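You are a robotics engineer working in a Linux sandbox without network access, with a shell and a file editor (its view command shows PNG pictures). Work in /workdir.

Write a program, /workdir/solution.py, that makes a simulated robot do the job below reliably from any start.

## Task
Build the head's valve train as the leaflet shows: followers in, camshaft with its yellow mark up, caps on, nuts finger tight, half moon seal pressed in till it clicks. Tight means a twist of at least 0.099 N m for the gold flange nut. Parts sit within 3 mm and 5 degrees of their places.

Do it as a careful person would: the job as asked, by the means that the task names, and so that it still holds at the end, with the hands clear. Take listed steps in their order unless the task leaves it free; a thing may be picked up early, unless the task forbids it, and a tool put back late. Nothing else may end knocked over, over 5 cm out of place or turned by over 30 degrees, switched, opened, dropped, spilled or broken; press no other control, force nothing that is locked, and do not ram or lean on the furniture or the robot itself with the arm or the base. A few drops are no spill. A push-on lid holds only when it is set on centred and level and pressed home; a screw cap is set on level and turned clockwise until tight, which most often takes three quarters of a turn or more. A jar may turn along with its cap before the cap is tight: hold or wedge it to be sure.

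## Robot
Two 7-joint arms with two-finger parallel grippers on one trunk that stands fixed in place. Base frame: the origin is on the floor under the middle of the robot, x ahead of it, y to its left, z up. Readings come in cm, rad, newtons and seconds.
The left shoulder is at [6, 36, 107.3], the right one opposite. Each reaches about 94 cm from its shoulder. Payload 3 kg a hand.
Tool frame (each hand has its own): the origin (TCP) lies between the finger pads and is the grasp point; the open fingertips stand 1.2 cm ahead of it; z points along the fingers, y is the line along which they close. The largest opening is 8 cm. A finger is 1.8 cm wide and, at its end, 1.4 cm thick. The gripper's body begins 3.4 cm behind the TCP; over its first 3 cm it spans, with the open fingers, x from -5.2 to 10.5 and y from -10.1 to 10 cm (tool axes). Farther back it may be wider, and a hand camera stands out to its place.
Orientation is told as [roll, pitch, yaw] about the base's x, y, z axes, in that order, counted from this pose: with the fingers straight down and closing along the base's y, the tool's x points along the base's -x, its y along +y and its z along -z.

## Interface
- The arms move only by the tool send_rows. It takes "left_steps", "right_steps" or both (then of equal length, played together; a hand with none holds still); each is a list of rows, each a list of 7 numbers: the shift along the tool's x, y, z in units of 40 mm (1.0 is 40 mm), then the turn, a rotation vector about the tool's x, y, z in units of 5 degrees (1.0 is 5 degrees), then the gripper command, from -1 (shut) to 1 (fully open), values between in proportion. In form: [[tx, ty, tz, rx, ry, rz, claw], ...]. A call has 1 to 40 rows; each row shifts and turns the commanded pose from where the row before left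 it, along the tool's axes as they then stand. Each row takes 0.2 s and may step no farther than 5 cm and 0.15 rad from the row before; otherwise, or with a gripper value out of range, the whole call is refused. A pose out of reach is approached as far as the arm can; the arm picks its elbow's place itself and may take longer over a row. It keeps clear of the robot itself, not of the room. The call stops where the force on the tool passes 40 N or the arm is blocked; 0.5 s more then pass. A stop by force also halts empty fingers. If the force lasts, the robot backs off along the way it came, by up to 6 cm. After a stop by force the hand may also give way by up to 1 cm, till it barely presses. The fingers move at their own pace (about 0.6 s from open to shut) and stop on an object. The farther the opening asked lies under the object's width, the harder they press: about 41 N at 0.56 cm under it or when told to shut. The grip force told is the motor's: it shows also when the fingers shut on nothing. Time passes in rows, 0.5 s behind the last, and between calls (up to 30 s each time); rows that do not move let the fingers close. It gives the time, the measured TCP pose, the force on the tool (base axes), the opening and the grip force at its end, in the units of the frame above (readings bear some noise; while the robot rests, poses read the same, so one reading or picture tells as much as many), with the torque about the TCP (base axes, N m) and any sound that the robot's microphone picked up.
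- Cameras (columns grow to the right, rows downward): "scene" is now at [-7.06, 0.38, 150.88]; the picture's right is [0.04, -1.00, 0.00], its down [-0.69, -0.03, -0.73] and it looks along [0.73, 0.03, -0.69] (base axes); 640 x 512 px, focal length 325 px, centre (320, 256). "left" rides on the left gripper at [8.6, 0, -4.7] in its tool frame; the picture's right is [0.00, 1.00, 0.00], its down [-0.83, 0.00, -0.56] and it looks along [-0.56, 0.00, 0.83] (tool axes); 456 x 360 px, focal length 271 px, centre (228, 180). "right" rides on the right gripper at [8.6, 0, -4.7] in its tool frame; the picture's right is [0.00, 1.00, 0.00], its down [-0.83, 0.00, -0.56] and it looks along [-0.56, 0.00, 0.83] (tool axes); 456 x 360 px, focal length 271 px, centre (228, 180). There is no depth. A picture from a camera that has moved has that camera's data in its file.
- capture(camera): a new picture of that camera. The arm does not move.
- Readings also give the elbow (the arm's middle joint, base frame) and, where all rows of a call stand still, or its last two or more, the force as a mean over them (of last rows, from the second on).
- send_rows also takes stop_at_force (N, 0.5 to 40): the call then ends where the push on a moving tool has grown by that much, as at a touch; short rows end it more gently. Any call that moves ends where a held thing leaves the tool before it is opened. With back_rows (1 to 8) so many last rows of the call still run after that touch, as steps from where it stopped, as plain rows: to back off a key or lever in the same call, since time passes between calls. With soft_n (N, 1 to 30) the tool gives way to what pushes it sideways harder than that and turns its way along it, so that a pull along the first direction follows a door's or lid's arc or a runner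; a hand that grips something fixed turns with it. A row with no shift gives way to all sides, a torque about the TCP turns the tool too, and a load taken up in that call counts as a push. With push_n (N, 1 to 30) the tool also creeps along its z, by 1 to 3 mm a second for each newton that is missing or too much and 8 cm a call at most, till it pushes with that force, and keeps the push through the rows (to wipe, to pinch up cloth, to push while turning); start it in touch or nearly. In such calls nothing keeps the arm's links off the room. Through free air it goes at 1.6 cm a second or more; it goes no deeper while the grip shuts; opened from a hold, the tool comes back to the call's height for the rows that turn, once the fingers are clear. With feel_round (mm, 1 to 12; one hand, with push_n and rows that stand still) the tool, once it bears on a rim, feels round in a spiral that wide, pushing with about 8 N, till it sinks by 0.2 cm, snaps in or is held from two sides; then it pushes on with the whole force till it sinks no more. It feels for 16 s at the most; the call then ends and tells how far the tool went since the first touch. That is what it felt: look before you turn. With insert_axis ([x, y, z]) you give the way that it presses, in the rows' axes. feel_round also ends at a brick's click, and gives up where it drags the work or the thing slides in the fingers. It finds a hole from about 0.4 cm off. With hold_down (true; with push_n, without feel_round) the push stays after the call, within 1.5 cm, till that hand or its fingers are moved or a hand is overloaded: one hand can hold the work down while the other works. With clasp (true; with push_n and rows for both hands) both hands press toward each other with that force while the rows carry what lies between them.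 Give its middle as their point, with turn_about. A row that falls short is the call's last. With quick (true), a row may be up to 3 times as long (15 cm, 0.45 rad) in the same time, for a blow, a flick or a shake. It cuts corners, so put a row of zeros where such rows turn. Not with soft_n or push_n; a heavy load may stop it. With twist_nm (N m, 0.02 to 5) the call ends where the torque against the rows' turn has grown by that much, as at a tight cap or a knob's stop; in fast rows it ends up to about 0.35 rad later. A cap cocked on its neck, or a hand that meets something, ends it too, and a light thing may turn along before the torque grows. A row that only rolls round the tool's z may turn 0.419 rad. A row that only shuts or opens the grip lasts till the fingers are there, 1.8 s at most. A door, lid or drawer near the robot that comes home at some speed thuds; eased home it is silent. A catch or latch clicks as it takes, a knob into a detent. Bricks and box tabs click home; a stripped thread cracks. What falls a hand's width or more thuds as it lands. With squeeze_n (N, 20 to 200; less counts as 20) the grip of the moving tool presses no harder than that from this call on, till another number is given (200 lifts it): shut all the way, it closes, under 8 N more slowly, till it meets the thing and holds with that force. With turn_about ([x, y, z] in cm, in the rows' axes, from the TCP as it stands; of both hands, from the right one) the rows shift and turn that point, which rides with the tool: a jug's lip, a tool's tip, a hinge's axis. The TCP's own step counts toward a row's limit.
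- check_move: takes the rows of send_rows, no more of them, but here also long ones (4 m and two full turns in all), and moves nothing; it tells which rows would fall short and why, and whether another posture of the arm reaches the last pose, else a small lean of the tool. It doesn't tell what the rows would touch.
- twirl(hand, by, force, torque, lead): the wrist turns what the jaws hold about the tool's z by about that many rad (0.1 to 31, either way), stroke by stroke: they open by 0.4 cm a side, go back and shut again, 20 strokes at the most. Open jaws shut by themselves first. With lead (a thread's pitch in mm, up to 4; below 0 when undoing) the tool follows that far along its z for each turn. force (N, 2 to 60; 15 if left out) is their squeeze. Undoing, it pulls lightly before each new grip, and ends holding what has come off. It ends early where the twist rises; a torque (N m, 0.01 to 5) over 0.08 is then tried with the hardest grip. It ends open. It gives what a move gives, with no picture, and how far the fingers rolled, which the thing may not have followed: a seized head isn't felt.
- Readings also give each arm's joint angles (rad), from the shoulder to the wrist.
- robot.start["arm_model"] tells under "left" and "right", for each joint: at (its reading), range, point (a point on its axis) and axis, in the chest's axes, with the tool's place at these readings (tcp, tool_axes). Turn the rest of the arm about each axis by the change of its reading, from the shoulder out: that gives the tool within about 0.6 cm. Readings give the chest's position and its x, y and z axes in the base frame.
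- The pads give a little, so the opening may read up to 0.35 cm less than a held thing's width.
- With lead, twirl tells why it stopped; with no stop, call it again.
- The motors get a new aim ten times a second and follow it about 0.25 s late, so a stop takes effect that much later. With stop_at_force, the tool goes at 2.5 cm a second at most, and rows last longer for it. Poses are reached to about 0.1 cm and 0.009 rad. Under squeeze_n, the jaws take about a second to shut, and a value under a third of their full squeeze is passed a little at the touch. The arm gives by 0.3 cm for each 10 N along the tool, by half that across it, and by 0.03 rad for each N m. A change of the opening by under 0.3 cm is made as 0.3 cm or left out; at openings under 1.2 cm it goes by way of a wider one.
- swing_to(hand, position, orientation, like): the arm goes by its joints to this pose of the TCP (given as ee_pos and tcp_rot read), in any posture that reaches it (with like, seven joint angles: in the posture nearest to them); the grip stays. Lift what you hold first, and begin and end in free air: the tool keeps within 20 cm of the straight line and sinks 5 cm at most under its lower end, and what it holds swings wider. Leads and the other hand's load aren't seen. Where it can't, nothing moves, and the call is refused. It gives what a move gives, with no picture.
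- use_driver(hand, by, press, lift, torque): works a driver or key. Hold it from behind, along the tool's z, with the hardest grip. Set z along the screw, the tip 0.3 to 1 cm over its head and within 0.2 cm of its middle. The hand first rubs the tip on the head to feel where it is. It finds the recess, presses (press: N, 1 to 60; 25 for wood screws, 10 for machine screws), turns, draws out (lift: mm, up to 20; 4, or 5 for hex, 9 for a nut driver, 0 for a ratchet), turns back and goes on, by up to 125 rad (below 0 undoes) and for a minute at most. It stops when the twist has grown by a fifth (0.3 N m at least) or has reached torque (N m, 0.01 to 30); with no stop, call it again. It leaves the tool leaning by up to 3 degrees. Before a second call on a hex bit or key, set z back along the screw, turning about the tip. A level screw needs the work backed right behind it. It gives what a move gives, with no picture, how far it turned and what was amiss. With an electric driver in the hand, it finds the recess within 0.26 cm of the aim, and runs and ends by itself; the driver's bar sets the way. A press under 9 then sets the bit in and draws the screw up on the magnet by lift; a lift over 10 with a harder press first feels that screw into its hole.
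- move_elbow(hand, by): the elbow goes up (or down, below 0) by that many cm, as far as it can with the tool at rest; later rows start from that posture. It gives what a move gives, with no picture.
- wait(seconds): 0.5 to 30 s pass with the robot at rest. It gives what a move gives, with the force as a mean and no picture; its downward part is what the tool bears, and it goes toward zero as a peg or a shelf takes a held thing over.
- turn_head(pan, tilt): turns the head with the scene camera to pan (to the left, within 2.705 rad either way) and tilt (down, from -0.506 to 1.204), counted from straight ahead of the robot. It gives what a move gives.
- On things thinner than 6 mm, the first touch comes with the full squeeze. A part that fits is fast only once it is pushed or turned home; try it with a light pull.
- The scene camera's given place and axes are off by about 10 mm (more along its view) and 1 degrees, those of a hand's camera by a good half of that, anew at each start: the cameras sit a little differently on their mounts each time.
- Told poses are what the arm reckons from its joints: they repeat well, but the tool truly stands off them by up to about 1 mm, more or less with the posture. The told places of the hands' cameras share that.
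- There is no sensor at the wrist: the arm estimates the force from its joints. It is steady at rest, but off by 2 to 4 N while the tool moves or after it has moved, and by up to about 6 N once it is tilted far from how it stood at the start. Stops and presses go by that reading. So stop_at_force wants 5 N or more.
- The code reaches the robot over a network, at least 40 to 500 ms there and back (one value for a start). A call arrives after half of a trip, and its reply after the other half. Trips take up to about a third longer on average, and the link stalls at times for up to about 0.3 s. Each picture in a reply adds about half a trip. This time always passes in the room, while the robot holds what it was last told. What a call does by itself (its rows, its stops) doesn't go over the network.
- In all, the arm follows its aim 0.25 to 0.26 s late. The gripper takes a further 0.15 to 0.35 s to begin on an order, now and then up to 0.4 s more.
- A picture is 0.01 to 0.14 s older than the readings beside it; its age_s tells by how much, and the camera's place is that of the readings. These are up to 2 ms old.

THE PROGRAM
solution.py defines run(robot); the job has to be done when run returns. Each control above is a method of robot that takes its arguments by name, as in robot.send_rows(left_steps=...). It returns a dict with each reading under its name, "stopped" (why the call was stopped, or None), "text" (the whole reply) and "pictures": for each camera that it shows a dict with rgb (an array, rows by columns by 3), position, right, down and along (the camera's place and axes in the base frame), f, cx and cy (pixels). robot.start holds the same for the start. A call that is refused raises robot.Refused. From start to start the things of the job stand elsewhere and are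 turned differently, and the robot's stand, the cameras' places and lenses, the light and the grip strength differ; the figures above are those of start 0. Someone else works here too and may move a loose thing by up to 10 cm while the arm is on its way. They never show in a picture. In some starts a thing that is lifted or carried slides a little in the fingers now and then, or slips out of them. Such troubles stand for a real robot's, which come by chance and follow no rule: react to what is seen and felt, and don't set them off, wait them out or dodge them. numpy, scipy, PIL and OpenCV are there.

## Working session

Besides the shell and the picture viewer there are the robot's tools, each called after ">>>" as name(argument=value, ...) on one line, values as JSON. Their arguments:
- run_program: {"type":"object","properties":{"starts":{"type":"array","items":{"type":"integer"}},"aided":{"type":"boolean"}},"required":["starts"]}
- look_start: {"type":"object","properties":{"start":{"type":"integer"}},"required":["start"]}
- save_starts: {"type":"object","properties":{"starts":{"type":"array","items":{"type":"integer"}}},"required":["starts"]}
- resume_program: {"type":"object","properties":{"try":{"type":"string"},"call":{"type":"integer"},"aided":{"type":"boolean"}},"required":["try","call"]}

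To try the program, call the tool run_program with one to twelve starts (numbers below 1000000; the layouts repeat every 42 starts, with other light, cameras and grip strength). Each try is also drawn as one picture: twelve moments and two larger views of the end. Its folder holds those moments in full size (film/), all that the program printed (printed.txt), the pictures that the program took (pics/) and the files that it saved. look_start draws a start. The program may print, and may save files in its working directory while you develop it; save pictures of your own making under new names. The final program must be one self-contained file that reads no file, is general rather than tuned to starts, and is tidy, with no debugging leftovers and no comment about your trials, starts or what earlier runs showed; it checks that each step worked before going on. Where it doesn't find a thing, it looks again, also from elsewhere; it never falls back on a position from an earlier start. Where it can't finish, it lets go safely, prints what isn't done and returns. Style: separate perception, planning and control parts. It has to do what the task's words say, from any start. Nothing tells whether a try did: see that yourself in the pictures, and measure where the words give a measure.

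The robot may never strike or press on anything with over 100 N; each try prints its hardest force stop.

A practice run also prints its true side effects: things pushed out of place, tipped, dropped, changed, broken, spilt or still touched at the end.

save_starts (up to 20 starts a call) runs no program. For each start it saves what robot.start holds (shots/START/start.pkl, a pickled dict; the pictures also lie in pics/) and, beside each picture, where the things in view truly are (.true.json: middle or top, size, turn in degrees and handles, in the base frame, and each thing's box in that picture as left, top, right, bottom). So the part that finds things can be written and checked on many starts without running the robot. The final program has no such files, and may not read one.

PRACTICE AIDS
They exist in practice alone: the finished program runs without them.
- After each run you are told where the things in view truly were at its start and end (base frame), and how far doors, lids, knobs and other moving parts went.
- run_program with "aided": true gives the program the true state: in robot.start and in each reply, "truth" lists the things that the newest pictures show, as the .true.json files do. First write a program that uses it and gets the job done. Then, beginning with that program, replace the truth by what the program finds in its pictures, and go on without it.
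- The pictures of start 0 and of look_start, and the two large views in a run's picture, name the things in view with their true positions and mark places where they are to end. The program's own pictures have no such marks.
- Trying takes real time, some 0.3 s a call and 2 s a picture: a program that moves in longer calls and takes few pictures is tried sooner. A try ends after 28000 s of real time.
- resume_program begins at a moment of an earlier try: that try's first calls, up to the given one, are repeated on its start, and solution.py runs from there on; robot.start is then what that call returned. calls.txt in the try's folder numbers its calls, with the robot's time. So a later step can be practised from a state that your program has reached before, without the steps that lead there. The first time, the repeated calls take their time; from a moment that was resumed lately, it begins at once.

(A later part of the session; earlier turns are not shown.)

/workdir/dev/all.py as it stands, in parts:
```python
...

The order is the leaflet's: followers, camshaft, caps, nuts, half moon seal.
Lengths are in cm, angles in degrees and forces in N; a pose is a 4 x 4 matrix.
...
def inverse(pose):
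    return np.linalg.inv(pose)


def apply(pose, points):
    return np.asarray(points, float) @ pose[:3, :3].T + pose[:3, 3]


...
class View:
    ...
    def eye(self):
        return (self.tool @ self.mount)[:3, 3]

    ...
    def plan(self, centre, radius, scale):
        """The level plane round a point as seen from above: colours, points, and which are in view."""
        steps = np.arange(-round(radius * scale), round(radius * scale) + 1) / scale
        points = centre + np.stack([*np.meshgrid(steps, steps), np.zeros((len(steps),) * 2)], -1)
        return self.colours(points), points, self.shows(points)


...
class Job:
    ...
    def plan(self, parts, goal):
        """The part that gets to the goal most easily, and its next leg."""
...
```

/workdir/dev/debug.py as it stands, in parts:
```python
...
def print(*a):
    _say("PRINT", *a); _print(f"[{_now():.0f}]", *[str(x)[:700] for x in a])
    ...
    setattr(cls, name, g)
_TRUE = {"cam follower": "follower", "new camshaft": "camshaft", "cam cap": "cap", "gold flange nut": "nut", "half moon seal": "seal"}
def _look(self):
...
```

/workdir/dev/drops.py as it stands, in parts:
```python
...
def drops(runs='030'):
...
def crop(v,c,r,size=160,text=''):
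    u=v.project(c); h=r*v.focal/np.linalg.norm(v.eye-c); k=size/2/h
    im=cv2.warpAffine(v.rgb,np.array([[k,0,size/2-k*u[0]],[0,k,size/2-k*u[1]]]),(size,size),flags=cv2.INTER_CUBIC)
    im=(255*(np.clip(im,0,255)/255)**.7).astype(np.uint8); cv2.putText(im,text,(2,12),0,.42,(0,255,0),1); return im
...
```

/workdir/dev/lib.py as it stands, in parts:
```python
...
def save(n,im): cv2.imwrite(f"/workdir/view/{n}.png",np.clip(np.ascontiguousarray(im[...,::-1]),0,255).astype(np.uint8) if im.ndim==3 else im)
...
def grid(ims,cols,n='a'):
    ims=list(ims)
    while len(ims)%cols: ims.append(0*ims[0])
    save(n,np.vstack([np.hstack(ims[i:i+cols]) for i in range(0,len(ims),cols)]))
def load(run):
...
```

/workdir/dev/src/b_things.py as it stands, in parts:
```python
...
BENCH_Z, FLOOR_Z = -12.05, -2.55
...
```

```bash
cd /workdir; for s in 45 47 48 62; do echo == $s; cat runs/033_start$s/printed.txt | cut -c1-160; grep -c . runs/033_start$s/log.txt; tail -1 runs/033_start$s/log.txt;  done; grep -n -A400 'fit seal' runs/033_start62/log.txt | cut -c1-260 | grep -v likeness | head -90
```

```text
== 45
[1002] the cap is not where it was
1067
[ 2535.6]  END cpu 124.691319249
== 47
[418] the follower is not where it was
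[2179] the seal is not where it was
[2290] no way to bring the seal to its place
[2404] something is in the way at the seal
[2544] no way to bring the seal to its place
1131
[ 2747.3]  END cpu 276.315419518
== 48
[298] the part left the fingers
[677] the part left the fingers
1166
[ 3485.2]  END cpu 832.990905273
== 62
[656] something is in the way at the follower
[1960] the right arm was stopped on its way: stopped in row 3 (right hand): the force on the tool passed its limit at 40 N (the readings are from after the stop
[1966] the right arm was stopped on its way: stopped in row 3 (right hand): the force on the tool passed its limit at 42 N (the readings are from after the stop
[1971] the seal was set down on the way
979
[ 2153.7]  END cpu 143.288821861
855:[ 1903.8]  > fit seal (0.00 15.20 0.00 | 0.0 0.0 0.0)
856-[ 1903.8]    > search seal
857-[ 1903.8]      > survey [5, -26, -11.450]
858-[ 1907.6]        look 113 right (-0.35 -35.23 5.35 | -119.9 41.8 0.0)  q [-0.5  0.9  0.1  1.3  0.8  1.   1.2]
859-[ 1907.6]      < survey view113 cpu 0.1
860-[ 1907.6]      > newcomers seal view113 -11.450 0.180
863-[ 1907.6]      < newcomers [seal(9.40 -24.82 -9.57 | -2.9 0.0 0.0)] cpu 3.2
864-[ 1907.6]    < plan [seal(9.40 -24.82 -9.57 | -2.9 0.0 0.0), Leg[right take(9.40 -24.82 -9.00 | -16.9 -18.0 9.0) leave(-14.75 21.75 -9.81 | 166.0 -18.0 9.0) last=False w=1.3 cost=13.73]] cpu 1.1
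865-[ 1907.6]    > measure seal(9.40 -24.82 -9.57 | -2.9 0.0 0.0) Leg[right take(9.40 -24.82 -9.00 | -16.9 -18.0 9.0) leave(-14.75 21.75 -9.81 | 166.0 -18.0 9.0) last=False w=1.3 cost=13.73]
866-[ 1914.0]      look 114 right (4.47 -33.27 3.44 | -119.9 41.8 0.0)  q [-0.4  1.   0.1  1.   0.8  1.1  1.3]
867-[ 1920.0]      look 115 right (9.41 -24.88 -5.44 | -17.1 -18.0 9.0) true seal head [  9.38 -24.92 -10.38] tool [ 1.54 -0.78  4.63] yaw -93.0 tilt 0 q 
872-[ 1920.0]    < plan [seal(9.36 -24.87 -9.46 | -2.5 0.0 0.0), Leg[right take(9.36 -24.87 -8.89 | -16.5 -18.0 9.0) leave(-14.75 21.75 -9.81 | 166.0 -18.0 9.0) last=False w=1.3 cost=13.67]] cpu 1.1
873-[ 1920.0]    > grasp 
874-[ 1927.8]      #657 right 5 {'stop_at_force': 9} (9.41 -24.87 -8.86 | -16.5 -18.0 9.0) gap 2.59 F [1.9, -2.7, -1.2] |  
875-[ 1930.0]      #658 right 3 {'squeeze_n': 25} (9.41 -24.88 -8.85 | -16.5 -18.0 9.0) gap 1.19 F [1.8, -2.7, -1.2] |  
876-[ 1930.0]    < grasp (0.24 -0.08 0.55 | 168.2 -19.5 175.3) cpu 0.0
877-[ 1930.0]    look 116 right (9.41 -24.88 -8.85 | -16.5 -18.0 9.0) true seal head [  9.38 -24.72 -10.18] tool [ 0.48 -0.05  1.25] yaw -104.0 tilt 10 q 
878-[ 1930.0]    < seen [(0.22 -0.04 0.47 | 168.3 -19.3 175.2), 0.111] cpu 0.0
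879-[ 1932.0]    > set_down hold(0.24 -0.08 0.55 | 168.2 -19.5 175.3) (-14.75 21.75 -10.38 | 180.0 0.0 0.0)
880-[ 1942.8]      look 117 right (-14.75 21.76 -7.67 | 165.7 -17.9 9.0) true seal head [-14.78  21.5   -8.98] tool [0.44 0.06 1.26] yaw 78.0 tilt 10 q 
881-[ 1942.8]      < seen [(0.07 0.08 0.02 | 168.3 -19.4 175.2), 0.152] cpu 0.0
882-[ 1942.8]      < seen [(0.05 0.08 -0.00 | 168.2 -20.1 175.4), 0.162] cpu 0.0
883-[ 1942.8]      < seen [(-0.07 0.09 0.60 | 165.2 -41.1 -178.9), 0.217] cpu 0.0
884-[ 1944.6]      OFF AIM (-14.29 21.77 -8.10 | 161.5 -40.0 11.2) (-14.61 21.71 -7.90 | 163.5 -30.2 9.9) [0.347, 1.482, 0.522, 0.468, -0.274, 1.737, -2.339] [1.5, 0.7, -2.1]
885-[ 1945.7]      OFF AIM (-14.29 21.77 -8.10 | 161.5 -40.0 11.2) (-14.69 21.68 -7.86 | 163.6 -30.6 9.8) [0.351, 1.487, 0.518, 0.454, -0.265, 1.747, -2.342] [1.0, -0.8, -0.9]
886-[ 1946.6]      OFF AIM (-14.29 21.77 -8.10 | 161.5 -40.0 11.2) (-14.70 21.63 -7.92 | 163.6 -30.7 9.9) [0.349, 1.487, 0.518, 0.454, -0.265, 1.749, -2.342] [0.1, -0.1, -1.3]
887-[ 1946.6]    > put_back hold(-0.02 0.04 0.66 | 165.2 -41.3 -178.8)
888-[ 1946.6]      > set_down hold(-0.02 0.04 0.66 | 165.2 -41.3 -178.8) (9.36 -24.87 -9.46 | -2.5 0.0 0.0)
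889-[ 1957.5]        OFF AIM (8.89 -24.88 -6.78 | -21.0 -40.0 11.2) (9.22 -25.12 -6.04 | -23.4 -38.4 13.7) [-0.141, 1.164, 0.072, 1.269, 0.298, 0.007, -0.11] [7.2, -4.6, 11.6]
890-[ 1958.8]        OFF AIM (8.89 -24.88 -6.78 | -21.0 -40.0 11.2) (9.20 -25.16 -6.00 | -23.3 -38.5 13.3) [-0.134, 1.162, 0.059, 1.271, 0.3, 0.007, -0.105] [14.5, -10.5, 20.5]
891-[ 1960.0]        #670 right 3 {} (9.19 -25.20 -6.03 | -23.8 -38.8 13.6) gap 1.19 F [5.1, -4.3, 4.8] | row 3 (right hand): the force on the tool passed its limit at 40 N (the readings are from after the stop); the commanded pose is now the measured one 
892-[ 1960.0]      PRINT the right arm was stopped on its way: stopped in row 3 (right hand): the force on the tool passed its limit at 40 N (the readings are from after the stop); the commanded pose is now the measured one
893-[ 1960.0]      > set_down hold(-0.02 0.04 0.66 | 165.2 -41.3 -178.8) (9.36 -24.87 -9.46 | -2.5 0.0 0.0)
894-[ 1963.8]        OFF AIM (8.89 -24.88 -6.78 | -21.0 -40.0 11.2) (9.14 -25.11 -5.96 | -23.7 -38.6 13.5) [-0.134, 1.161, 0.059, 1.276, 0.286, 0.0, -0.086] [8.5, -6.2, 10.8]
895-[ 1965.1]        OFF AIM (8.89 -24.88 -6.78 | -21.0 -40.0 11.2) (9.23 -25.11 -5.91 | -23.4 -38.7 13.3) [-0.136, 1.162, 0.063, 1.272, 0.281, 0.002, -0.091] [19.2, -10.7, 19.8]
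896-[ 1966.2]        #673 right 3 {} (9.22 -25.12 -5.98 | -23.5 -38.5 13.5) gap 1.19 F [4.3, -4.5, 2.5] | row 3 (right hand): the force on the tool passed its limit at 42 N (the readings are from after the stop); the commanded pose is now the measured one 
897-[ 1966.2]      PRINT the right arm was stopped on its way: stopped in row 3 (right hand): the force on the tool passed its limit at 42 N (the readings are from after the stop); the commanded pose is now the measured one
898-[ 1967.4]      #674 right 14 {'stop_at_force': 6} (9.31 -25.17 -6.10 | -23.5 -38.6 13.3) gap 1.19 F [1.7, -3.2, -0.2] | row 2 (right hand): TOUCH; the commanded pose now lies on the row's line, as far along as the tool got 
899-[ 1970.7]    PRINT the seal was set down on the way
900-[ 1970.7]    DROP seal near [  9.21 -25.06  -1.57]
901-[ 1970.7]    > recover seal [  9.21 -25.06  -1.57] []
902-[ 1975.8]      look 118 right (-0.28 -35.20 5.38 | -119.9 41.6 0.2)  q [-0.5  0.9  0.1  1.3  0.8  1.   1.2]
903-[ 1975.8]      > newcomers seal view118 -11.450 0.153
906-[ 1975.8]      < newcomers [seal(9.31 -25.07 -8.77 | 177.4 0.0 0.0)] cpu 3.1
907-[ 1975.8]      > newcomers seal view118 -2.550 0.153
910-[ 1975.8]      < newcomers [] cpu 3.1
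911-[ 1975.8]      > inspect seal [  9.31 -25.07  -9.65]
912-[ 1984.3]        look 119 right (4.37 -33.51 4.19 | -119.9 42.0 -0.1)  q [-0.4  1.   0.1  1.   0.8  1.1  1.3]
913-[ 1993.0]        look 120 right (5.77 -18.85 5.69 | 119.9 32.2 0.0) true cap head [-0.01 -9.61  1.02] tool [-11.7    0.39  -1.85] yaw -89.0 tilt 0 q 
914-[ 1996.7]        look 121 right (6.93 -23.68 -1.11 | 150.2 4.9 0.0) true seal head [  9.68 -24.82 -10.18] tool [ 2.17 -0.38  9.29] yaw -100.0 tilt 22 q 
915-[ 2000.5]        look 122 right (6.56 -25.10 -1.08 | 179.9 5.1 -0.3) true seal head [  9.68 -24.82 -10.18] tool [ 2.3  -0.24  9.34] yaw -100.0 tilt 22 q 
916-[ 2011.4]        look 123 right (4.41 -33.57 4.19 | -119.9 42.0 0.1)  q [-0.4  1.   0.1  1.   0.8  1.1  1.3]
925-[ 2011.4]        IDENT seal [  9.31 -25.07  -9.65] [119, 120, 121, 122, 123] -> [  9.35 -24.88 -10.46] tilt 0 TRUE ['[  9.68 -24.82 -10.18] tilt 22']
927-[ 2011.4]      < inspect [1.690, seal(9.35 -24.88 -9.58 | 177.6 0.0 0.0)] cpu 24.4
928-[ 2011.4]    < plan [seal(9.35 -24.88 -9.58 | 177.6 0.0 0.0), Leg[right take(9.35 -24.88 -9.01 | -8.4 -18.0 18.0) leave(-14.75 27.50 -9.81 | 84.0 -18.0 18.0) last=False w=1.3 cost=16.63]] cpu 1.3
929-[ 2011.4]    > measure seal(9.35 -24.88 -9.58 | 177.6 0.0 0.0) Leg[right take(9.35 -24.88 -9.01 | -8.4 -18.0 18.0) leave(-14.75 27.50 -9.81 | 84.0 -18.0 18.0) last=False w=1.3 cost=16.63]
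930-[ 2038.6]      look 124 right (4.47 -33.35 3.40 | -119.7 42.0 0.1)  q [-0.4  1.1  0.1  1.   0.8  1.1  1.3]
931-[ 2044.1]      look 125 right (9.32 -24.93 -5.49 | -8.8 -17.9 18.1) true seal head [  9.68 -24.82 -10.18] tool [ 1.12 -1.26  4.39] yaw -100.0 tilt 22 q 
936-[ 2044.1]    < plan [seal(9.33 -24.90 -9.44 | 177.1 0.0 0.0), Leg[right take(9.33 -24.90 -8.87 | 163.1 18.0 -9.0) leave(-15.00 19.75 -9.81 | 76.0 18.0 -9.0) last=False w=1.3 cost=13.73]] cpu 1.1
937-[ 2044.1]    > grasp 
938-[ 2057.4]      #696 right 5 {'stop_at_force': 9} (9.31 -24.89 -8.91 | 163.1 17.9 -8.9) gap 2.56 F [2.3, -2.1, 0.2] |  
939-[ 2059.8]      #697 right 3 {'squeeze_n': 25} (9.31 -24.88 -8.91 | 163.1 17.9 -8.9) gap 1.19 F [2.0, -2.1, 0.1] |  
940-[ 2059.8]    < grasp (-0.14 0.08 0.50 | 168.2 19.5 -175.3) cpu 0.1
941-[ 2059.8]    look 126 right (9.31 -24.88 -8.91 | 163.1 17.9 -8.9) true seal head [  9.68 -24.82 -10.18] tool [-0.07  0.04  1.32] yaw -104.0 tilt 22 q 
942-[ 2059.8]    < seen [(-0.09 -0.03 0.35 | 168.2 19.9 -175.3), 0.132] cpu 0.0
943-[ 2062.1]    > set_down hold(-0.14 0.08 0.50 | 168.2 19.5 -175.3) (-15.00 19.75 -10.38 | 90.0 0.0 0.0)
944-[ 2072.4]      look 127 right (-15.05 19.75 -7.76 | 75.9 17.9 -9.1) true seal head [-14.88  19.3   -9.08] tool [-0.03 -0.05  1.4 ] yaw 169.0 tilt 22 q 
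945-[ 2072.4]      < seen [(-0.09 -0.01 0.32 | 168.3 18.8 -175.1), 0.169] cpu 0.0
946-[ 2072.4]      < seen [(-0.09 -0.01 0.32 | 168.3 18.8 -175.1), 0.167] cpu 0.0
947-[ 2072.4]      < seen [(-0.49 -0.10 0.68 | 168.9 0.5 -171.4), 0.163] cpu 0.0
948-[ 2077.0]      #704 right 20 {'stop_at_force': 6} (-14.98 19.74 -9.80 | 75.9 17.9 -9.1) gap 1.19 F [0.5, -2.5, 0.4] | row 11 (right hand): TOUCH; the commanded pose now lies on the row's line, as far along as the tool got 
949-[ 2080.2]    < plan [seal(-14.99 19.72 -10.33 | 90.0 -0.1 -0.1), Leg[right take(-14.84 19.72 -9.55 | 180.0 -7.9 -0.1) leave(0.00 15.05 1.37 | 90.0 -8.0 0.0) last=True w=3.35 cost=0.43]] cpu 0.0
950-[ 2080.2]    > measure seal(-14.99 19.72 -10.33 | 90.0 -0.1 -0.1) Leg[right take(-14.84 19.72 -9.55 | 180.0 -7.9 -0.1) leave(0.00 15.05 1.37 | 90.0 -8.0 0.0) last=True w=3.35 cost=0.43]
951-[ 2082.8]      look 128 right (-18.69 26.05 -5.98 | 120.3 42.1 0.0) true seal head [-14.78  19.   -11.28] tool [2.42 0.18 9.34] yaw 168.0 tilt 0 q 
952-[ 2086.4]      look 129 right (-14.81 19.65 -6.04 | -180.0 -7.8 0.0) true seal head [-14.78  19.   -11.28] tool [0.74 0.65 5.19] yaw 168.0 tilt 0 q 
957-[ 2086.4]    < plan [seal(-14.80 18.98 -10.36 | -101.2 -0.1 -0.1), Leg[right take(-14.94 19.01 -9.59 | -11.2 -7.9 -0.1) leave(0.00 15.05 1.37 | 90.0 -8.0 0.0) last=True w=3.35 cost=0.50]] cpu 0.0
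958-[ 2086.4]    > grasp 
959-[ 2098.3]      #713 right 5 {'stop_at_force': 9} (-14.93 19.02 -9.57 | -11.6 -7.5 -0.1) gap 4.64 F [2.4, -1.8, -0.7] |  
960-[ 2100.6]      #714 right 3 {'squeeze_n': 25} (-14.93 19.01 -9.58 | -11.6 -7.5 -0.1) gap 3.17 F [2.4, -1.7, -0.8] |  
961-[ 2100.6]    < grasp (-0.03 0.00 0.79 | -90.0 0.0 172.0) cpu 0.1
962-[ 2100.6]    look 130 right (-14.93 19.01 -9.58 | -11.6 -7.5 -0.1) true seal head [-14.78  18.9  -11.18] tool [ 0.04 -0.07  1.61] yaw 168.0 tilt 1 q 
963-[ 2100.6]    < seen [(-0.04 0.04 0.71 | -90.0 0.0 172.3), 0.425] cpu 0.0
964-[ 2102.7]    > insert hold(-0.03 0.00 0.79 | -90.0 0.0 172.0) (-0.00 15.20 0.60 | -0.0 0.0 -0.0)
965-[ 2109.5]      look 131 right (-0.05 15.04 2.76 | 90.1 -8.3 0.1) true seal head [-0.09 15.19  1.12] tool [0.09 0.04 1.64] yaw -90.0 tilt 1 q 
966-[ 2109.5]      < seen [(-0.04 0.00 0.72 | -90.0 0.0 172.3), 0.367] cpu 0.0
967-[ 2109.5]      < seen [(-0.04 0.01 0.72 | -90.0 0.0 172.2), 0.372] cpu 0.0
968-[ 2109.5]      < seen [(-0.03 0.01 0.71 | -90.0 0.0 172.9), 0.367] cpu 0.0
969-[ 2113.6]      #720 right 7 {'stop_at_force': 6} (-0.01 15.06 1.27 | 90.1 -7.9 0.2) gap 3.28 F [0.5, -1.2, -0.7] |  
970-[ 2116.6]    > press_home seal(-0.00 15.20 0.15 | -0.0 0.0 -0.0)
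971-[ 2119.9]      #723 right 3 {'squeeze_n': 20} (-0.02 15.06 5.76 | 89.7 -7.8 -0.1) gap 0.0 F [1.0, -1.0, -0.6] |  
```

View /workdir/runs/033_start62/film.png

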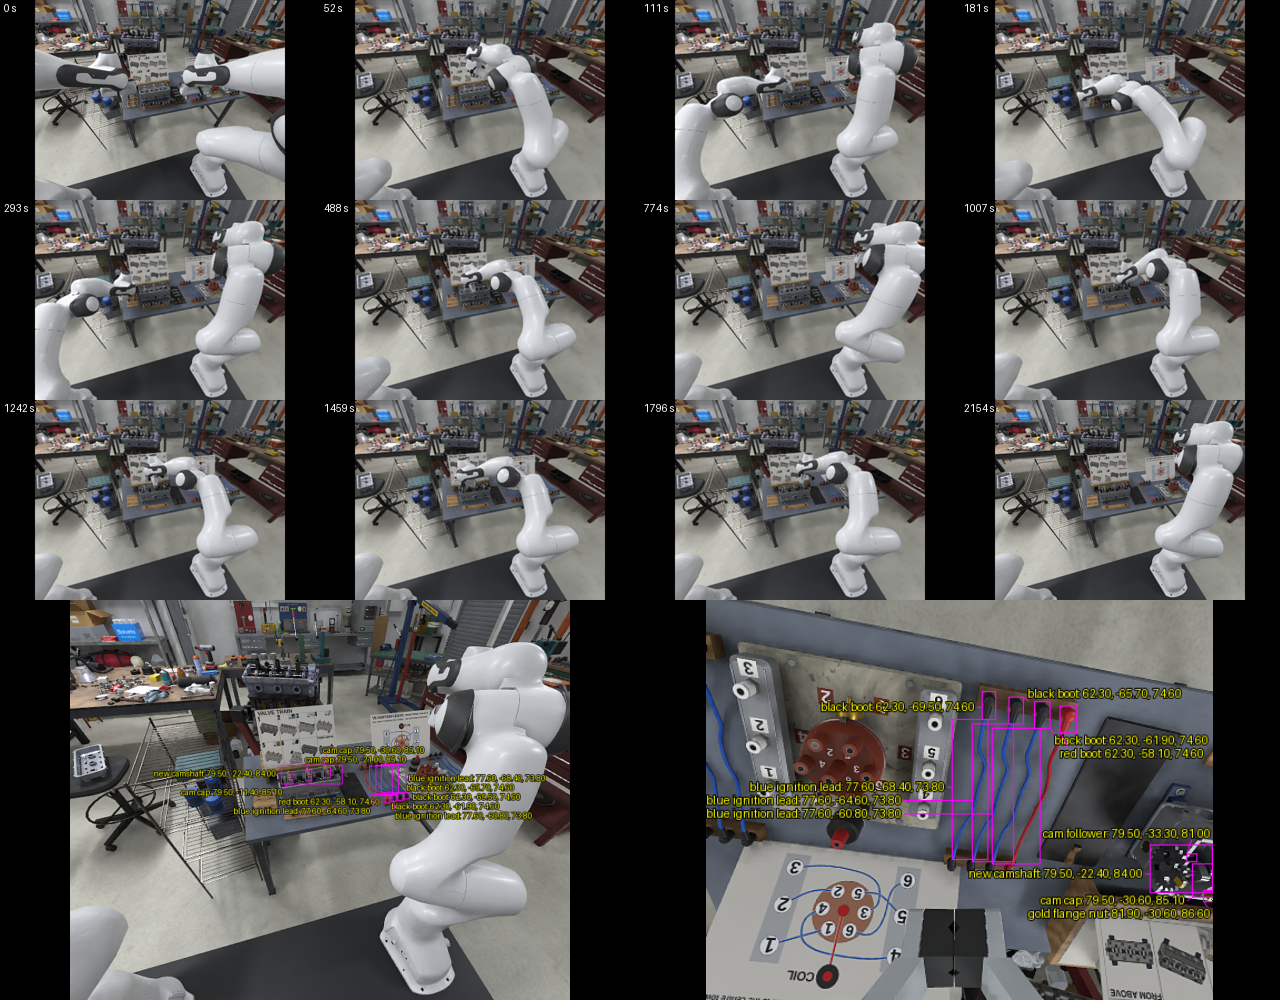

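```bash
cd /workdir; grep -A400 'fit seal' runs/033_start47/log.txt | sed 's/  */ /g; s/ q .*//' | cut -c1-230 | grep -v -e newcomers -e '> grasp' -e '< seen' | head -100
```

```text
[ 2114.2] > fit seal (0.00 15.20 0.00 | 0.0 0.0 0.0)
[ 2114.2] > search seal
[ 2114.2] > survey [5, -26, -11.450]
[ 2120.8] look 104 right (-0.32 -16.92 5.31 | 120.0 42.1 0.2) true cap head [ 0.03 -9.6 1.02] tool [-7.45 -3.96 -0.97] yaw -90.0 tilt 0
[ 2120.8] < survey view104 cpu 0.1
[ 2120.8] likeness seal(8.19 -27.25 -9.45 | -3.4 0.0 0.0) [view104] 0.32
[ 2120.8] likeness seal(8.21 -27.23 -9.43 | 176.8 0.0 0.0) [view104] 0.24
[ 2120.8] < plan [seal(8.19 -27.25 -9.45 | -3.4 0.0 0.0), Leg[right take(8.19 -27.25 -8.96 | 176.6 11.0 0.0) leave(-16.61 -21.05 -9.03 | 30.0 11.0 -0.0) last=False w=1.3 cost=4.22]] cpu 1.3
[ 2120.8] > measure seal(8.19 -27.25 -9.45 | -3.4 0.0 0.0) Leg[right take(8.19 -27.25 -8.96 | 176.6 11.0 0.0) leave(-16.61 -21.05 -9.03 | 30.0 11.0 -0.0) last=False w=1.3 cost=4.22]
[ 2128.0] look 105 right (4.57 -20.99 4.97 | 119.9 32.1 -0.1)
[ 2132.3] look 106 right (8.18 -27.26 -5.43 | 176.6 11.0 0.2) true seal head [ 8.19 -27.17 -10.38] tool [-0.94 -0.11 4.86] yaw -94.0 tilt 0
[ 2132.3] likeness seal(8.25 -27.22 -9.38 | -4.0 -0.1 0.0) [view105, view106] 0.40
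[ 2132.3] likeness seal(8.25 -27.22 -9.35 | -4.1 0.0 0.0) [view105, view106] 0.40
[ 2132.3] likeness seal(8.25 -27.22 -9.35 | -4.1 0.0 0.0) [view105] 0.38
[ 2132.3] likeness seal(8.25 -27.22 -9.35 | -4.1 0.0 0.0) [view106] 0.43
[ 2132.3] < plan [seal(8.25 -27.22 -9.35 | -4.1 0.0 0.0), Leg[right take(8.25 -27.22 -8.85 | 175.9 11.0 0.0) leave(-16.61 -21.05 -9.03 | 30.0 11.0 -0.0) last=False w=1.3 cost=4.25]] cpu 1.4
[ 2140.4] #718 right 5 {'stop_at_force': 9} (8.27 -27.24 -8.81 | 176.0 11.0 0.2) gap 2.59 F [0.7, 1.4, 0.8] | 
[ 2142.4] #719 right 3 {'squeeze_n': 25} (8.27 -27.27 -8.84 | 176.0 11.0 0.0) gap 1.19 F [0.9, 1.1, 1.2] | 
[ 2142.4] < grasp (-0.12 0.00 0.50 | 180.0 11.0 180.0) cpu 0.0
[ 2142.4] look 107 right (8.27 -27.27 -8.84 | 176.0 11.0 0.0) true seal head [ 8.19 -27.27 -10.38] tool [-0.37 0.01 1.5 ] yaw -94.0 tilt 0
[ 2144.2] > set_down hold(-0.12 0.00 0.50 | 180.0 11.0 180.0) (-16.61 -21.05 -9.53 | 30.0 0.0 0.0)
[ 2151.5] look 108 right (-16.64 -20.99 -6.72 | 30.0 11.0 -0.1) true seal head [-16.63 -20.96 -8.18] tool [-0.3 0.02 1.43] yaw 120.0 tilt 0
[ 2155.8] #725 right 21 {'stop_at_force': 6} (-16.64 -21.05 -8.96 | 30.0 11.0 -0.1) gap 1.19 F [0.2, 1.1, 0.0] | row 11 (right hand): TOUCH; the commanded pose now lies on the row's line, as far along as the tool got 
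[ 2158.6] < plan [seal(-16.62 -21.04 -9.47 | 30.0 0.0 -0.1), Leg[left take(-16.70 -20.91 -8.70 | -60.0 -15.1 -0.0) leave(0.00 15.35 1.38 | -90.0 -15.0 0.0) last=True w=3.35 cost=0.58]] cpu 0.0
[ 2158.6] > measure seal(-16.62 -21.04 -9.47 | 30.0 0.0 -0.1) Leg[left take(-16.70 -20.91 -8.70 | -60.0 -15.1 -0.0) leave(0.00 15.35 1.38 | -90.0 -15.0 0.0) last=True w=3.35 cost=0.58]
[ 2175.0] look 109 left (-24.01 -25.23 -1.30 | -149.8 42.0 0.4)
[ 2179.2] look 110 left (-16.76 -20.93 -5.20 | -59.9 -15.0 0.2) true seal head [-16.78 -20.83 -10.55] tool [1.48 0.02 5.14] yaw 120.0 tilt 0
[ 2179.2] likeness seal(-16.91 -20.97 -9.54 | 29.9 0.3 -0.1) [view109, view110] 0.30
[ 2179.2] likeness seal(-16.92 -20.98 -9.54 | 29.9 0.0 -0.1) [view109, view110] 0.29
[ 2179.2] likeness seal(-16.92 -20.98 -9.54 | 29.9 0.0 -0.1) [view109] 0.17
[ 2179.2] likeness seal(-16.92 -20.98 -9.54 | 29.9 0.0 -0.1) [view110] 0.41
[ 2179.2] PRINT the seal is not where it was
[ 2179.2] DROP seal near [-16.76 -20.93 -5.2 ]
[ 2179.2] > recover seal [-16.76 -20.93 -5.2 ] []
[ 2184.3] look 111 left (-24.69 -25.94 5.30 | 179.8 42.2 -0.2)
[ 2184.3] likeness seal(-18.53 -11.49 -9.88 | 175.0 0.0 0.0) [view111] 0.26
[ 2184.3] likeness seal(-3.85 -13.12 -10.65 | 95.1 0.0 0.0) [view111] 0.25
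[ 2184.3] likeness seal(-9.44 -18.20 -1.56 | 178.3 0.0 0.0) [view111] 0.18
[ 2184.3] likeness seal(-17.16 -34.24 -0.63 | 8.2 0.0 0.0) [view111] 0.18
[ 2184.3] likeness seal(-19.24 -29.12 -1.19 | 176.8 0.0 0.0) [view111] 0.14
[ 2184.3] > inspect seal [-18.53 -11.49 -10.71]
[ 2192.1] look 112 left (-24.89 -15.18 -5.55 | -149.7 41.9 0.2) true seal head [-16.78 -20.83 -10.55] tool [-0.24 8.94 6.53] yaw 120.0 tilt 0
[ 2209.2] look 113 right (-18.69 -4.06 -5.41 | 90.4 41.6 0.4)
[ 2212.6] look 114 right (-20.01 -9.02 -2.10 | 120.0 5.1 0.0)
[ 2215.6] look 115 right (-22.21 -5.13 -5.57 | 120.0 42.1 0.0)
[ 2219.5] look 116 right (-21.27 -11.47 -2.19 | -180.0 5.0 -0.2)
[ 2219.5] likeness seal(-20.11 -10.46 -11.69 | 85.0 0.0 180.0) [view112, view113, view114, view115, view116] 0.13
[ 2219.5] likeness seal(-20.13 -10.45 -11.84 | 85.2 0.0 180.0) [view112, view113, view114, view115, view116] 0.13
[ 2219.5] IDENT seal [-18.53 -11.49 -10.71] [112, 113, 114, 115, 116] -> [-20.11 -10.46 -10.86] tilt 180 TRUE []
[ 2219.5] likeness seal(-20.11 -10.46 -11.69 | 85.0 0.0 180.0) [view112, view113, view114, view115, view116] 0.13
[ 2219.5] < inspect [0.742, seal(-20.11 -10.46 -11.69 | 85.0 0.0 180.0)] cpu 24.1
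[ 2219.5] > inspect seal [-18.05 -17.97 -10.23]
[ 2261.0] look 117 left (-24.35 -21.58 -5.20 | -149.9 42.0 0.1) true seal head [-16.78 -20.83 -10.55] tool [1.56 3.13 8.61] yaw 120.0 tilt 0
[ 2278.3] look 118 right (-17.98 -10.63 -5.04 | 90.0 41.9 0.2) true seal head [-16.63 -20.96 -10.48] tool [ 4.06 -1.38 10.94] yaw 120.0 tilt 0
[ 2285.8] look 119 right (-14.37 -24.36 -5.03 | -60.0 42.0 -0.0) true seal head [-16.63 -20.96 -10.48] tool [-0.62 -0.25 6.78] yaw 120.0 tilt 0
[ 2287.4] look 120 right (-14.38 -24.36 -5.03 | -60.0 42.0 -0.0) true seal head [-16.63 -20.96 -10.48] tool [-0.62 -0.25 6.78] yaw 120.0 tilt 0
[ 2290.2] look 121 right (-16.62 -20.32 -1.68 | -60.2 5.2 0.1) true seal head [-16.63 -20.96 -10.48] tool [-1.35 -0.34 8.71] yaw 120.0 tilt 0
[ 2290.2] likeness seal(-16.79 -20.36 -11.86 | 51.8 0.0 90.0) [view117, view118, view119, view120, view121] 0.20
[ 2290.2] likeness seal(-17.27 -20.48 -11.75 | 44.5 -0.0 90.0) [view117, view118, view119, view120, view121] 0.20
[ 2290.2] likeness seal(-16.90 -19.99 -10.86 | -2.4 0.0 0.0) [view117, view118, view119, view120, view121] 0.18
[ 2290.2] likeness seal(-16.79 -20.95 -11.50 | 29.9 0.0 90.0) [view117, view118, view119, view120, view121] 0.18
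[ 2290.2] likeness seal(-17.20 -20.53 -12.00 | 49.3 14.0 78.5) [view117, view118, view119, view120, view121] 0.20
[ 2290.2] likeness seal(-17.22 -20.50 -11.90 | 41.6 15.2 87.1) [view117, view118, view119, view120, view121] 0.22
[ 2290.2] likeness seal(-17.02 -19.84 -11.49 | -2.3 16.4 5.6) [view117, view118, view119, view120, view121] 0.20
[ 2290.2] likeness seal(-17.15 -20.55 -11.91 | 32.9 -7.7 81.9) [view117, view118, view119, view120, view121] 0.19
[ 2290.2] IDENT seal [-18.05 -17.97 -10.23] [117, 118, 119, 120, 121] -> [-17.45 -19.84 -11.86] tilt 90 TRUE ['[-16.78 -20.83 -10.55] tilt 0', '[-16.63 -20.96 -10.48] tilt 0']
[ 2290.2] likeness seal(-16.79 -20.36 -11.86 | 51.8 0.0 90.0) [view117, view118, view119, view120, view121] 0.20
[ 2290.2] < inspect [1.101, seal(-16.79 -20.36 -11.86 | 51.8 0.0 90.0)] cpu 22.5
[ 2290.2] PRINT no way to bring the seal to its place
[ 2290.2] DROP seal near [-16.62 -20.32 -1.68]
[ 2290.2] > recover seal [-16.62 -20.32 -1.68] []
[ 2328.7] look 122 left (-24.40 -25.89 5.24 | -179.9 41.8 0.2)
[ 2328.7] likeness seal(-3.88 -12.94 -10.90 | 90.3 0.0 0.0) [view122] 0.24
[ 2328.7] likeness seal(-15.56 -39.84 -9.44 | 75.7 0.0 0.0) [view122] 0.19
[ 2328.7] likeness seal(-8.95 -13.40 -10.37 | 93.1 0.0 0.0) [view122] 0.18
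[ 2328.7] likeness seal(-9.65 -18.30 -1.29 | 179.0 0.0 0.0) [view122] 0.19
[ 2328.7] likeness seal(-18.40 -22.68 -0.27 | -3.8 0.0 0.0) [view122] 0.18
[ 2328.7] likeness seal(-16.78 -37.36 -0.50 | 179.9 0.0 0.0) [view122] 0.17
[ 2328.7] likeness seal(-18.71 -29.19 -1.66 | 176.7 0.0 0.0) [view122] 0.16
[ 2328.7] likeness seal(-16.99 -34.23 -0.80 | 9.3 0.0 0.0) [view122] 0.15
[ 2328.7] > inspect seal [-15.56 -39.84 -10.27]
[ 2350.1] look 123 right (-11.82 -33.56 -5.12 | 59.8 42.3 -0.2)
[ 2352.5] look 124 right (-14.19 -37.50 -1.69 | 60.3 5.0 0.2)
[ 2355.2] look 125 right (-15.51 -32.54 -5.12 | 90.0 42.0 -0.0)
[ 2359.2] look 126 right (-12.84 -39.87 -1.74 | -0.2 4.7 -0.4)
[ 2364.4] look 127 right (-17.96 -38.45 -1.70 | 149.7 4.6 -0.1)
[ 2364.4] likeness seal(-15.71 -39.03 -8.40 | 89.7 0.0 0.0) [view123, view124, view125, view126, view127] 0.19
[ 2364.4] likeness seal(-15.67 -39.31 -9.84 | 91.2 0.0 0.0) [view123, view124, view125, view126, view127] 0.16
[ 2364.4] likeness seal(-17.37 -41.77 -10.18 | 28.5 0.0 90.0) [view123, view124, view125, view126, view127] 0.16
[ 2364.4] likeness seal(-15.72 -39.39 -10.76 | 95.0 0.0 180.0) [view123, view124, view125, view126, view127] 0.15
[ 2364.4] likeness seal(-16.18 -39.01 -8.41 | 89.4 4.5 -20.2) [view123, view124, view125, view126, view127] 0.16
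[ 2364.4] likeness seal(-15.67 -39.06 -9.90 | 91.2 9.4 6.9) [view123, view124, view125, view126, view127] 0.19
[ 2364.4] likeness seal(-17.31 -41.77 -10.00 | 30.9 -10.2 85.0) [view123, view124, view125, view126, view127] 0.15
[ 2364.4] likeness seal(-15.83 -39.38 -10.97 | 96.1 -0.1 -176.5) [view123, view124, view125, view126, view127] 0.15
[ 2364.4] IDENT seal [-15.56 -39.84 -10.27] [123, 124, 125, 126, 127] -> [-15.71 -39.03 -9.23] tilt 0 TRUE []
[ 2364.4] likeness seal(-15.71 -39.03 -8.40 | 89.7 0.0 0.0) [view123, view124, view125, view126, view127] 0.19
[ 2364.4] < inspect [1.033, seal(-15.71 -39.03 -8.40 | 89.7 0.0 0.0)] cpu 24.7
[ 2364.4] < plan [seal(-15.71 -39.03 -8.40 | 89.7 0.0 0.0), Leg[right take(-15.56 -39.03 -7.63 | -0.3 5.0 0.0) leave(-16.20 -1.88 -8.49 | -0.0 5.0 -0.0) last=False w=3.35 cost=2.33]] cpu 0.9
[ 2364.4] > measure seal(-15.71 -39.03 -8.40 | 89.7 0.0 0.0) Leg[right take(-15.56 -39.03 -7.63 | -0.3 5.0 0.0) leave(-16.20 -1.88 -8.49 | -0.0 5.0 -0.0) last=False w=3.35 cost=2.33]
[ 2393.5] look 128 right (-12.03 -32.63 -4.06 | 59.9 42.2 -0.1)
```

```bash
cd /workdir; cat > /tmp/v1.py <<'EOF'
exec(open('/workdir/dev/drops.py').read())
L=load('033_start47'); V=L['V']
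ims=[crop(V[i],np.array([-16.7,-20.9,-10.4]),4,256,str(i)) for i in (108,109,110,111,117,118,119,121)]
ims+=[crop(V[i],np.array([8.2,-27.2,-10.4]),4,256,str(i)) for i in (104,105,106,107)]
ims+=[crop(V[i],np.array([-15.7,-39,-9.3]),4,256,str(i)) for i in (123,124,125,126)]
grid(ims,4)
EOF
python /tmp/v1.py; grep -A400 'fit seal' runs/033_start47/log.txt | sed 's/  */ /g; s/ q .*//' | cut -c1-200 | grep -e PRINT -e '< inspect' -e '< plan' -e IDENT -e click | tail -n +12
```

```text
[ 2364.4] < plan [seal(-15.71 -39.03 -8.40 | 89.7 0.0 0.0), Leg[right take(-15.56 -39.03 -7.63 | -0.3 5.0 0.0) leave(-16.20 -1.88 -8.49 | -0.0 5.0 -0.0) last=False w=3.35 cost=2.33]] cpu 0.9
[ 2396.7] < plan [seal(-15.71 -39.04 -8.23 | 88.9 0.0 0.0), Leg[right take(-15.56 -39.04 -7.46 | -1.1 5.0 0.0) leave(-16.20 -1.88 -8.49 | -0.0 5.0 -0.0) last=False w=3.35 cost=2.33]] cpu 1.1
[ 2404.2] PRINT something is in the way at the seal
[ 2485.1] IDENT seal [-16.72 -20.26 -10.52] [131, 132, 133, 134, 135] -> [-17.96 -20.04 -12.22] tilt 92 TRUE ['[-16.78 -20.83 -10.55] tilt 0', '[-16.63 -20.96 -10.48] tilt 0']
[ 2485.1] < inspect [0.947, seal(-17.36 -20.62 -12.25 | 45.3 -5.2 91.8)] cpu 23.2
[ 2544.1] IDENT seal [-16.65 -17.86 -10.26] [136, 137, 138, 139, 140] -> [-17.91 -20.01 -12.36] tilt 89 TRUE ['[-16.63 -20.96 -10.48] tilt 0', '[-16.78 -20.83 -10.55] tilt 0']
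[ 2544.1] < inspect [1.422, seal(-17.39 -20.67 -12.35 | 38.6 -5.5 89.0)] cpu 22.7
[ 2544.1] PRINT no way to bring the seal to its place
[ 2612.2] IDENT seal [-18.04 -20.77 -11.14] [142, 143, 144, 145, 146] -> [-16.65 -20.88 -10.49] tilt 10 TRUE ['[-16.78 -20.83 -10.55] tilt 0', '[-16.63 -20.96 -10.48] tilt 0']
[ 2612.2] < inspect [1.459, seal(-16.61 -21.02 -9.67 | 29.5 -2.1 9.9)] cpu 22.8
[ 2612.2] < plan [seal(-16.61 -21.02 -9.67 | 29.5 -2.1 9.9), Leg[right take(-16.64 -21.02 -8.89 | 120.0 -14.8 -2.2) leave(-16.20 -1.88 -8.49 | -0.0 -5.0 -0.0) last=False w=3.35 cost=1.64]] cpu 1.0
[ 2643.7] < plan [seal(-16.60 -21.06 -9.66 | 29.3 -2.1 9.9), Leg[right take(-16.63 -21.06 -8.88 | 119.8 -14.8 -2.2) leave(-16.20 -1.88 -8.49 | -0.0 -5.0 -0.0) last=False w=3.35 cost=1.64]] cpu 1.1
[ 2668.3] < plan [seal(-16.31 -1.86 -9.62 | -90.1 -0.1 -0.0), Leg[left take(-16.16 -1.85 -8.87 | -0.1 0.0 -0.1) leave(-0.00 15.05 1.35 | -90.0 -0.0 0.0) last=True w=3.35 cost=0.21]] cpu 0.0
[ 2689.5] < plan [seal(-16.50 -1.74 -9.60 | -90.0 -0.1 -0.0), Leg[left take(-16.35 -1.74 -8.85 | 0.0 0.0 -0.1) leave(-0.00 15.05 1.35 | -90.0 -0.0 0.0) last=True w=3.35 cost=0.22]] cpu 0.0
```

View /workdir/view/a.png

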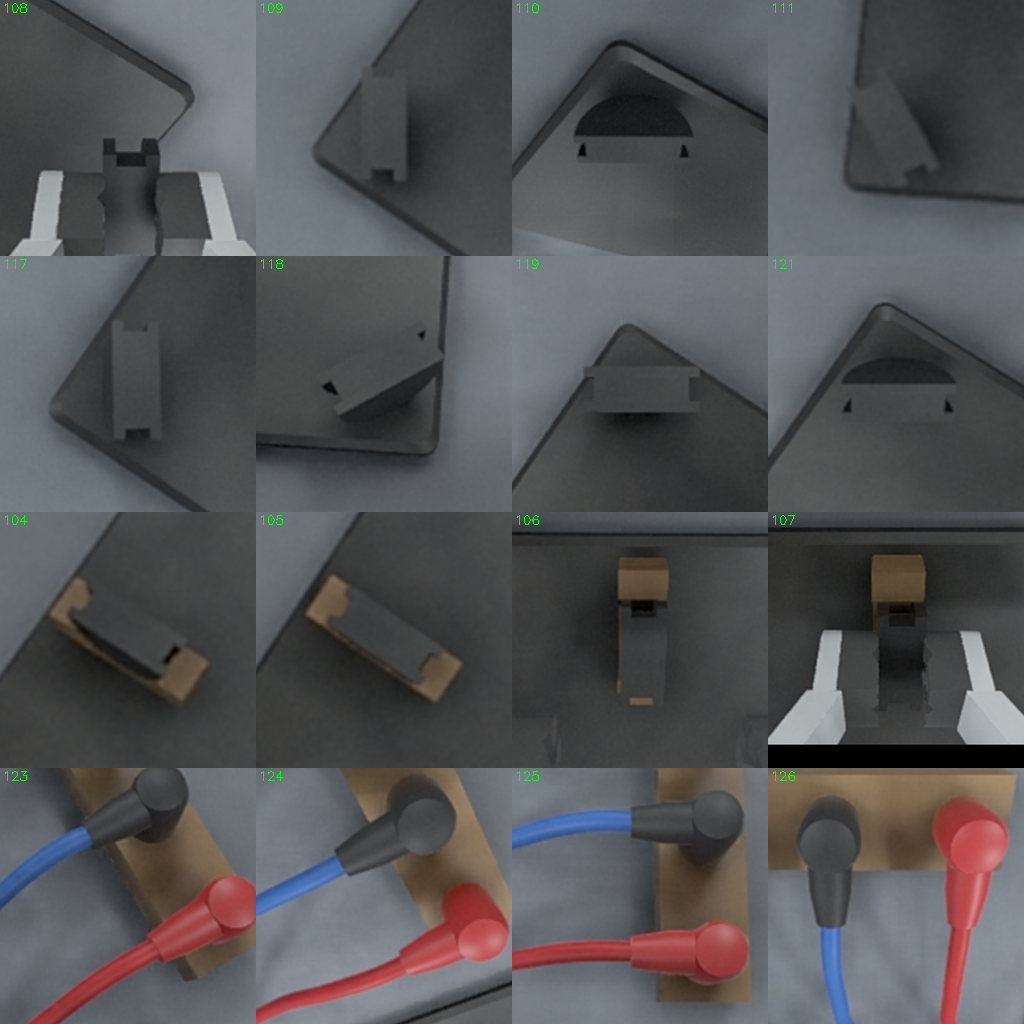

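```bash
cd /workdir; cat > /tmp/v2.py <<'EOF'
import json,glob,numpy as np,collections
np.set_printoptions(precision=1,suppress=True,linewidth=200)
exec(open('/workdir/dev/drops.py').read())
seen=collections.defaultdict(list)
for run in ['033_start47','033_start62','029_start16','029_start28']:
    L=load(run); got={}
    for r in L['views']:
        if np.allclose(r['origin'],np.eye(4)): continue
        for t in r['truth'] or []:
            if t['name'] in ("cam follower","new camshaft","cam cap","gold flange nut","half moon seal") or 'centre' not in t: continue
            c=apply(inverse(r['origin']),t['centre']); got[(t['name'],tuple(np.round(c/1.5)))]=(c,t.get('size'),t.get('yaw'))
    print(run)
    for k in sorted(got): 
        if run=='033_start47' or 'red' in k[0]: print('  ',k[0],got[k][0].round(1),got[k][1],got[k][2])
L=load('033_start62'); V=L['V']; im=np.zeros((481,481,3))
for i in range(len(V)):
    r=L['views'][i]
    if r['ctx'][-1:]==['survey'] or i in (119,):
        c,p,sh=V[i].plan(np.array([0,-15,BENCH_Z+1]),40,6); im[sh]=c[sh]
im=cv2.resize(255*(im/255)**.7,None,fx=2,fy=2)
for x in range(-40,41,10): cv2.putText(im,str(x),(int((x+40)*12),12),0,.4,(255,255,0),1)
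for y in range(-50,26,10): cv2.putText(im,str(y),(0,int((y+55)*12)),0,.4,(255,255,0),1)
save('a',im)
EOF
python /tmp/v2.py
```

```text
033_start47
   black boot [-17.4 -48.4  -9.5] [1.6, 3.0, 4.0] -90.0
   black boot [-17.4 -44.6  -9.5] [1.6, 3.0, 4.0] -90.0
   black boot [-17.4 -40.8  -9.5] [1.6, 3.0, 4.0] -89.0
   black boot [-17.  -48.6  -9.5] [1.6, 3.0, 4.0] -90.0
   black boot [-17.  -44.8  -9.5] [1.6, 3.0, 4.0] -90.0
   black boot [-17.1 -41.   -9.5] [1.6, 3.0, 4.0] -89.0
   blue ignition lead [ -1.8 -43.6 -10.3] None None
   blue ignition lead [ -1.8 -39.8 -10.3] None None
   blue ignition lead [ -1.7 -39.7 -10.4] None None
   cam cap board [ -4.  -26.4 -11.3] [12.8, 30.0, 1.7] -94.0
   cam cap board [ -3.6 -25.9 -11.1] [12.8, 30.0, 1.7] -94.0
   camshaft rest [-16.    1.9 -10.3] [26.5, 5.2, 3.6] -94.0
   follower block [ -9.9  24.6 -11.4] [11.6, 17.6, 1.4] -83.0
   follower block [ -9.8  25.  -11.2] [11.6, 17.6, 1.4] -81.0
   follower block [ -9.7  24.6 -11.4] [11.6, 17.6, 1.4] -83.0
   new oil filter [ 2.  47.8 -9.8] [7.5, 7.5, 8.7] 87.0
   new oil filter [ 2.4 47.8 -9.8] [7.5, 7.5, 8.7] 87.0
   new oil filter [ 9.7 58.9 -9.8] [7.5, 7.5, 8.7] 47.0
   new oil filter [10.2 58.9 -9.8] [7.5, 7.5, 8.7] 47.0
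   new oil filter [20.2 49.9 -9.8] [7.5, 7.5, 8.7] 7.0
   red boot [-17.4 -37.   -9.5] [1.6, 3.0, 4.0] -90.0
   red boot [-17.1 -37.2  -9.5] [1.6, 3.0, 4.0] -90.0
   red boot [ 13.5 -37.   -9.5] [1.6, 3.0, 4.0] 90.0
   red ignition lead [ -1.9 -36.  -10.4] None None
   valve train leaflet [24.6  0.5 10.2] [42.0, 19.3, 26.5] -90.0
   valve train leaflet [24.8  1.3 10.4] [42.0, 19.3, 26.5] -90.0
033_start62
   red boot [-17.3 -37.1  -9.5] [1.6, 3.0, 4.0] -90.0
   red boot [-17.2 -37.1  -9.5] [1.6, 3.0, 4.0] -90.0
   red boot [ 13.4 -37.1  -9.5] [1.6, 3.0, 4.0] 90.0
   red ignition lead [ -1.9 -36.1 -10.3] None None
029_start16
   red ignition lead [ -2.3 -35.8 -10.9] None NoneTraceback (most recent call last):
  File "/tmp/v2.py", line 6, in <module>
    L=load(run); got={}
  File "<string>", line 25, in load
FileNotFoundError: [Errno 2] No such file or directory: '/workdir/runs/029_start28/log.pkl'
```

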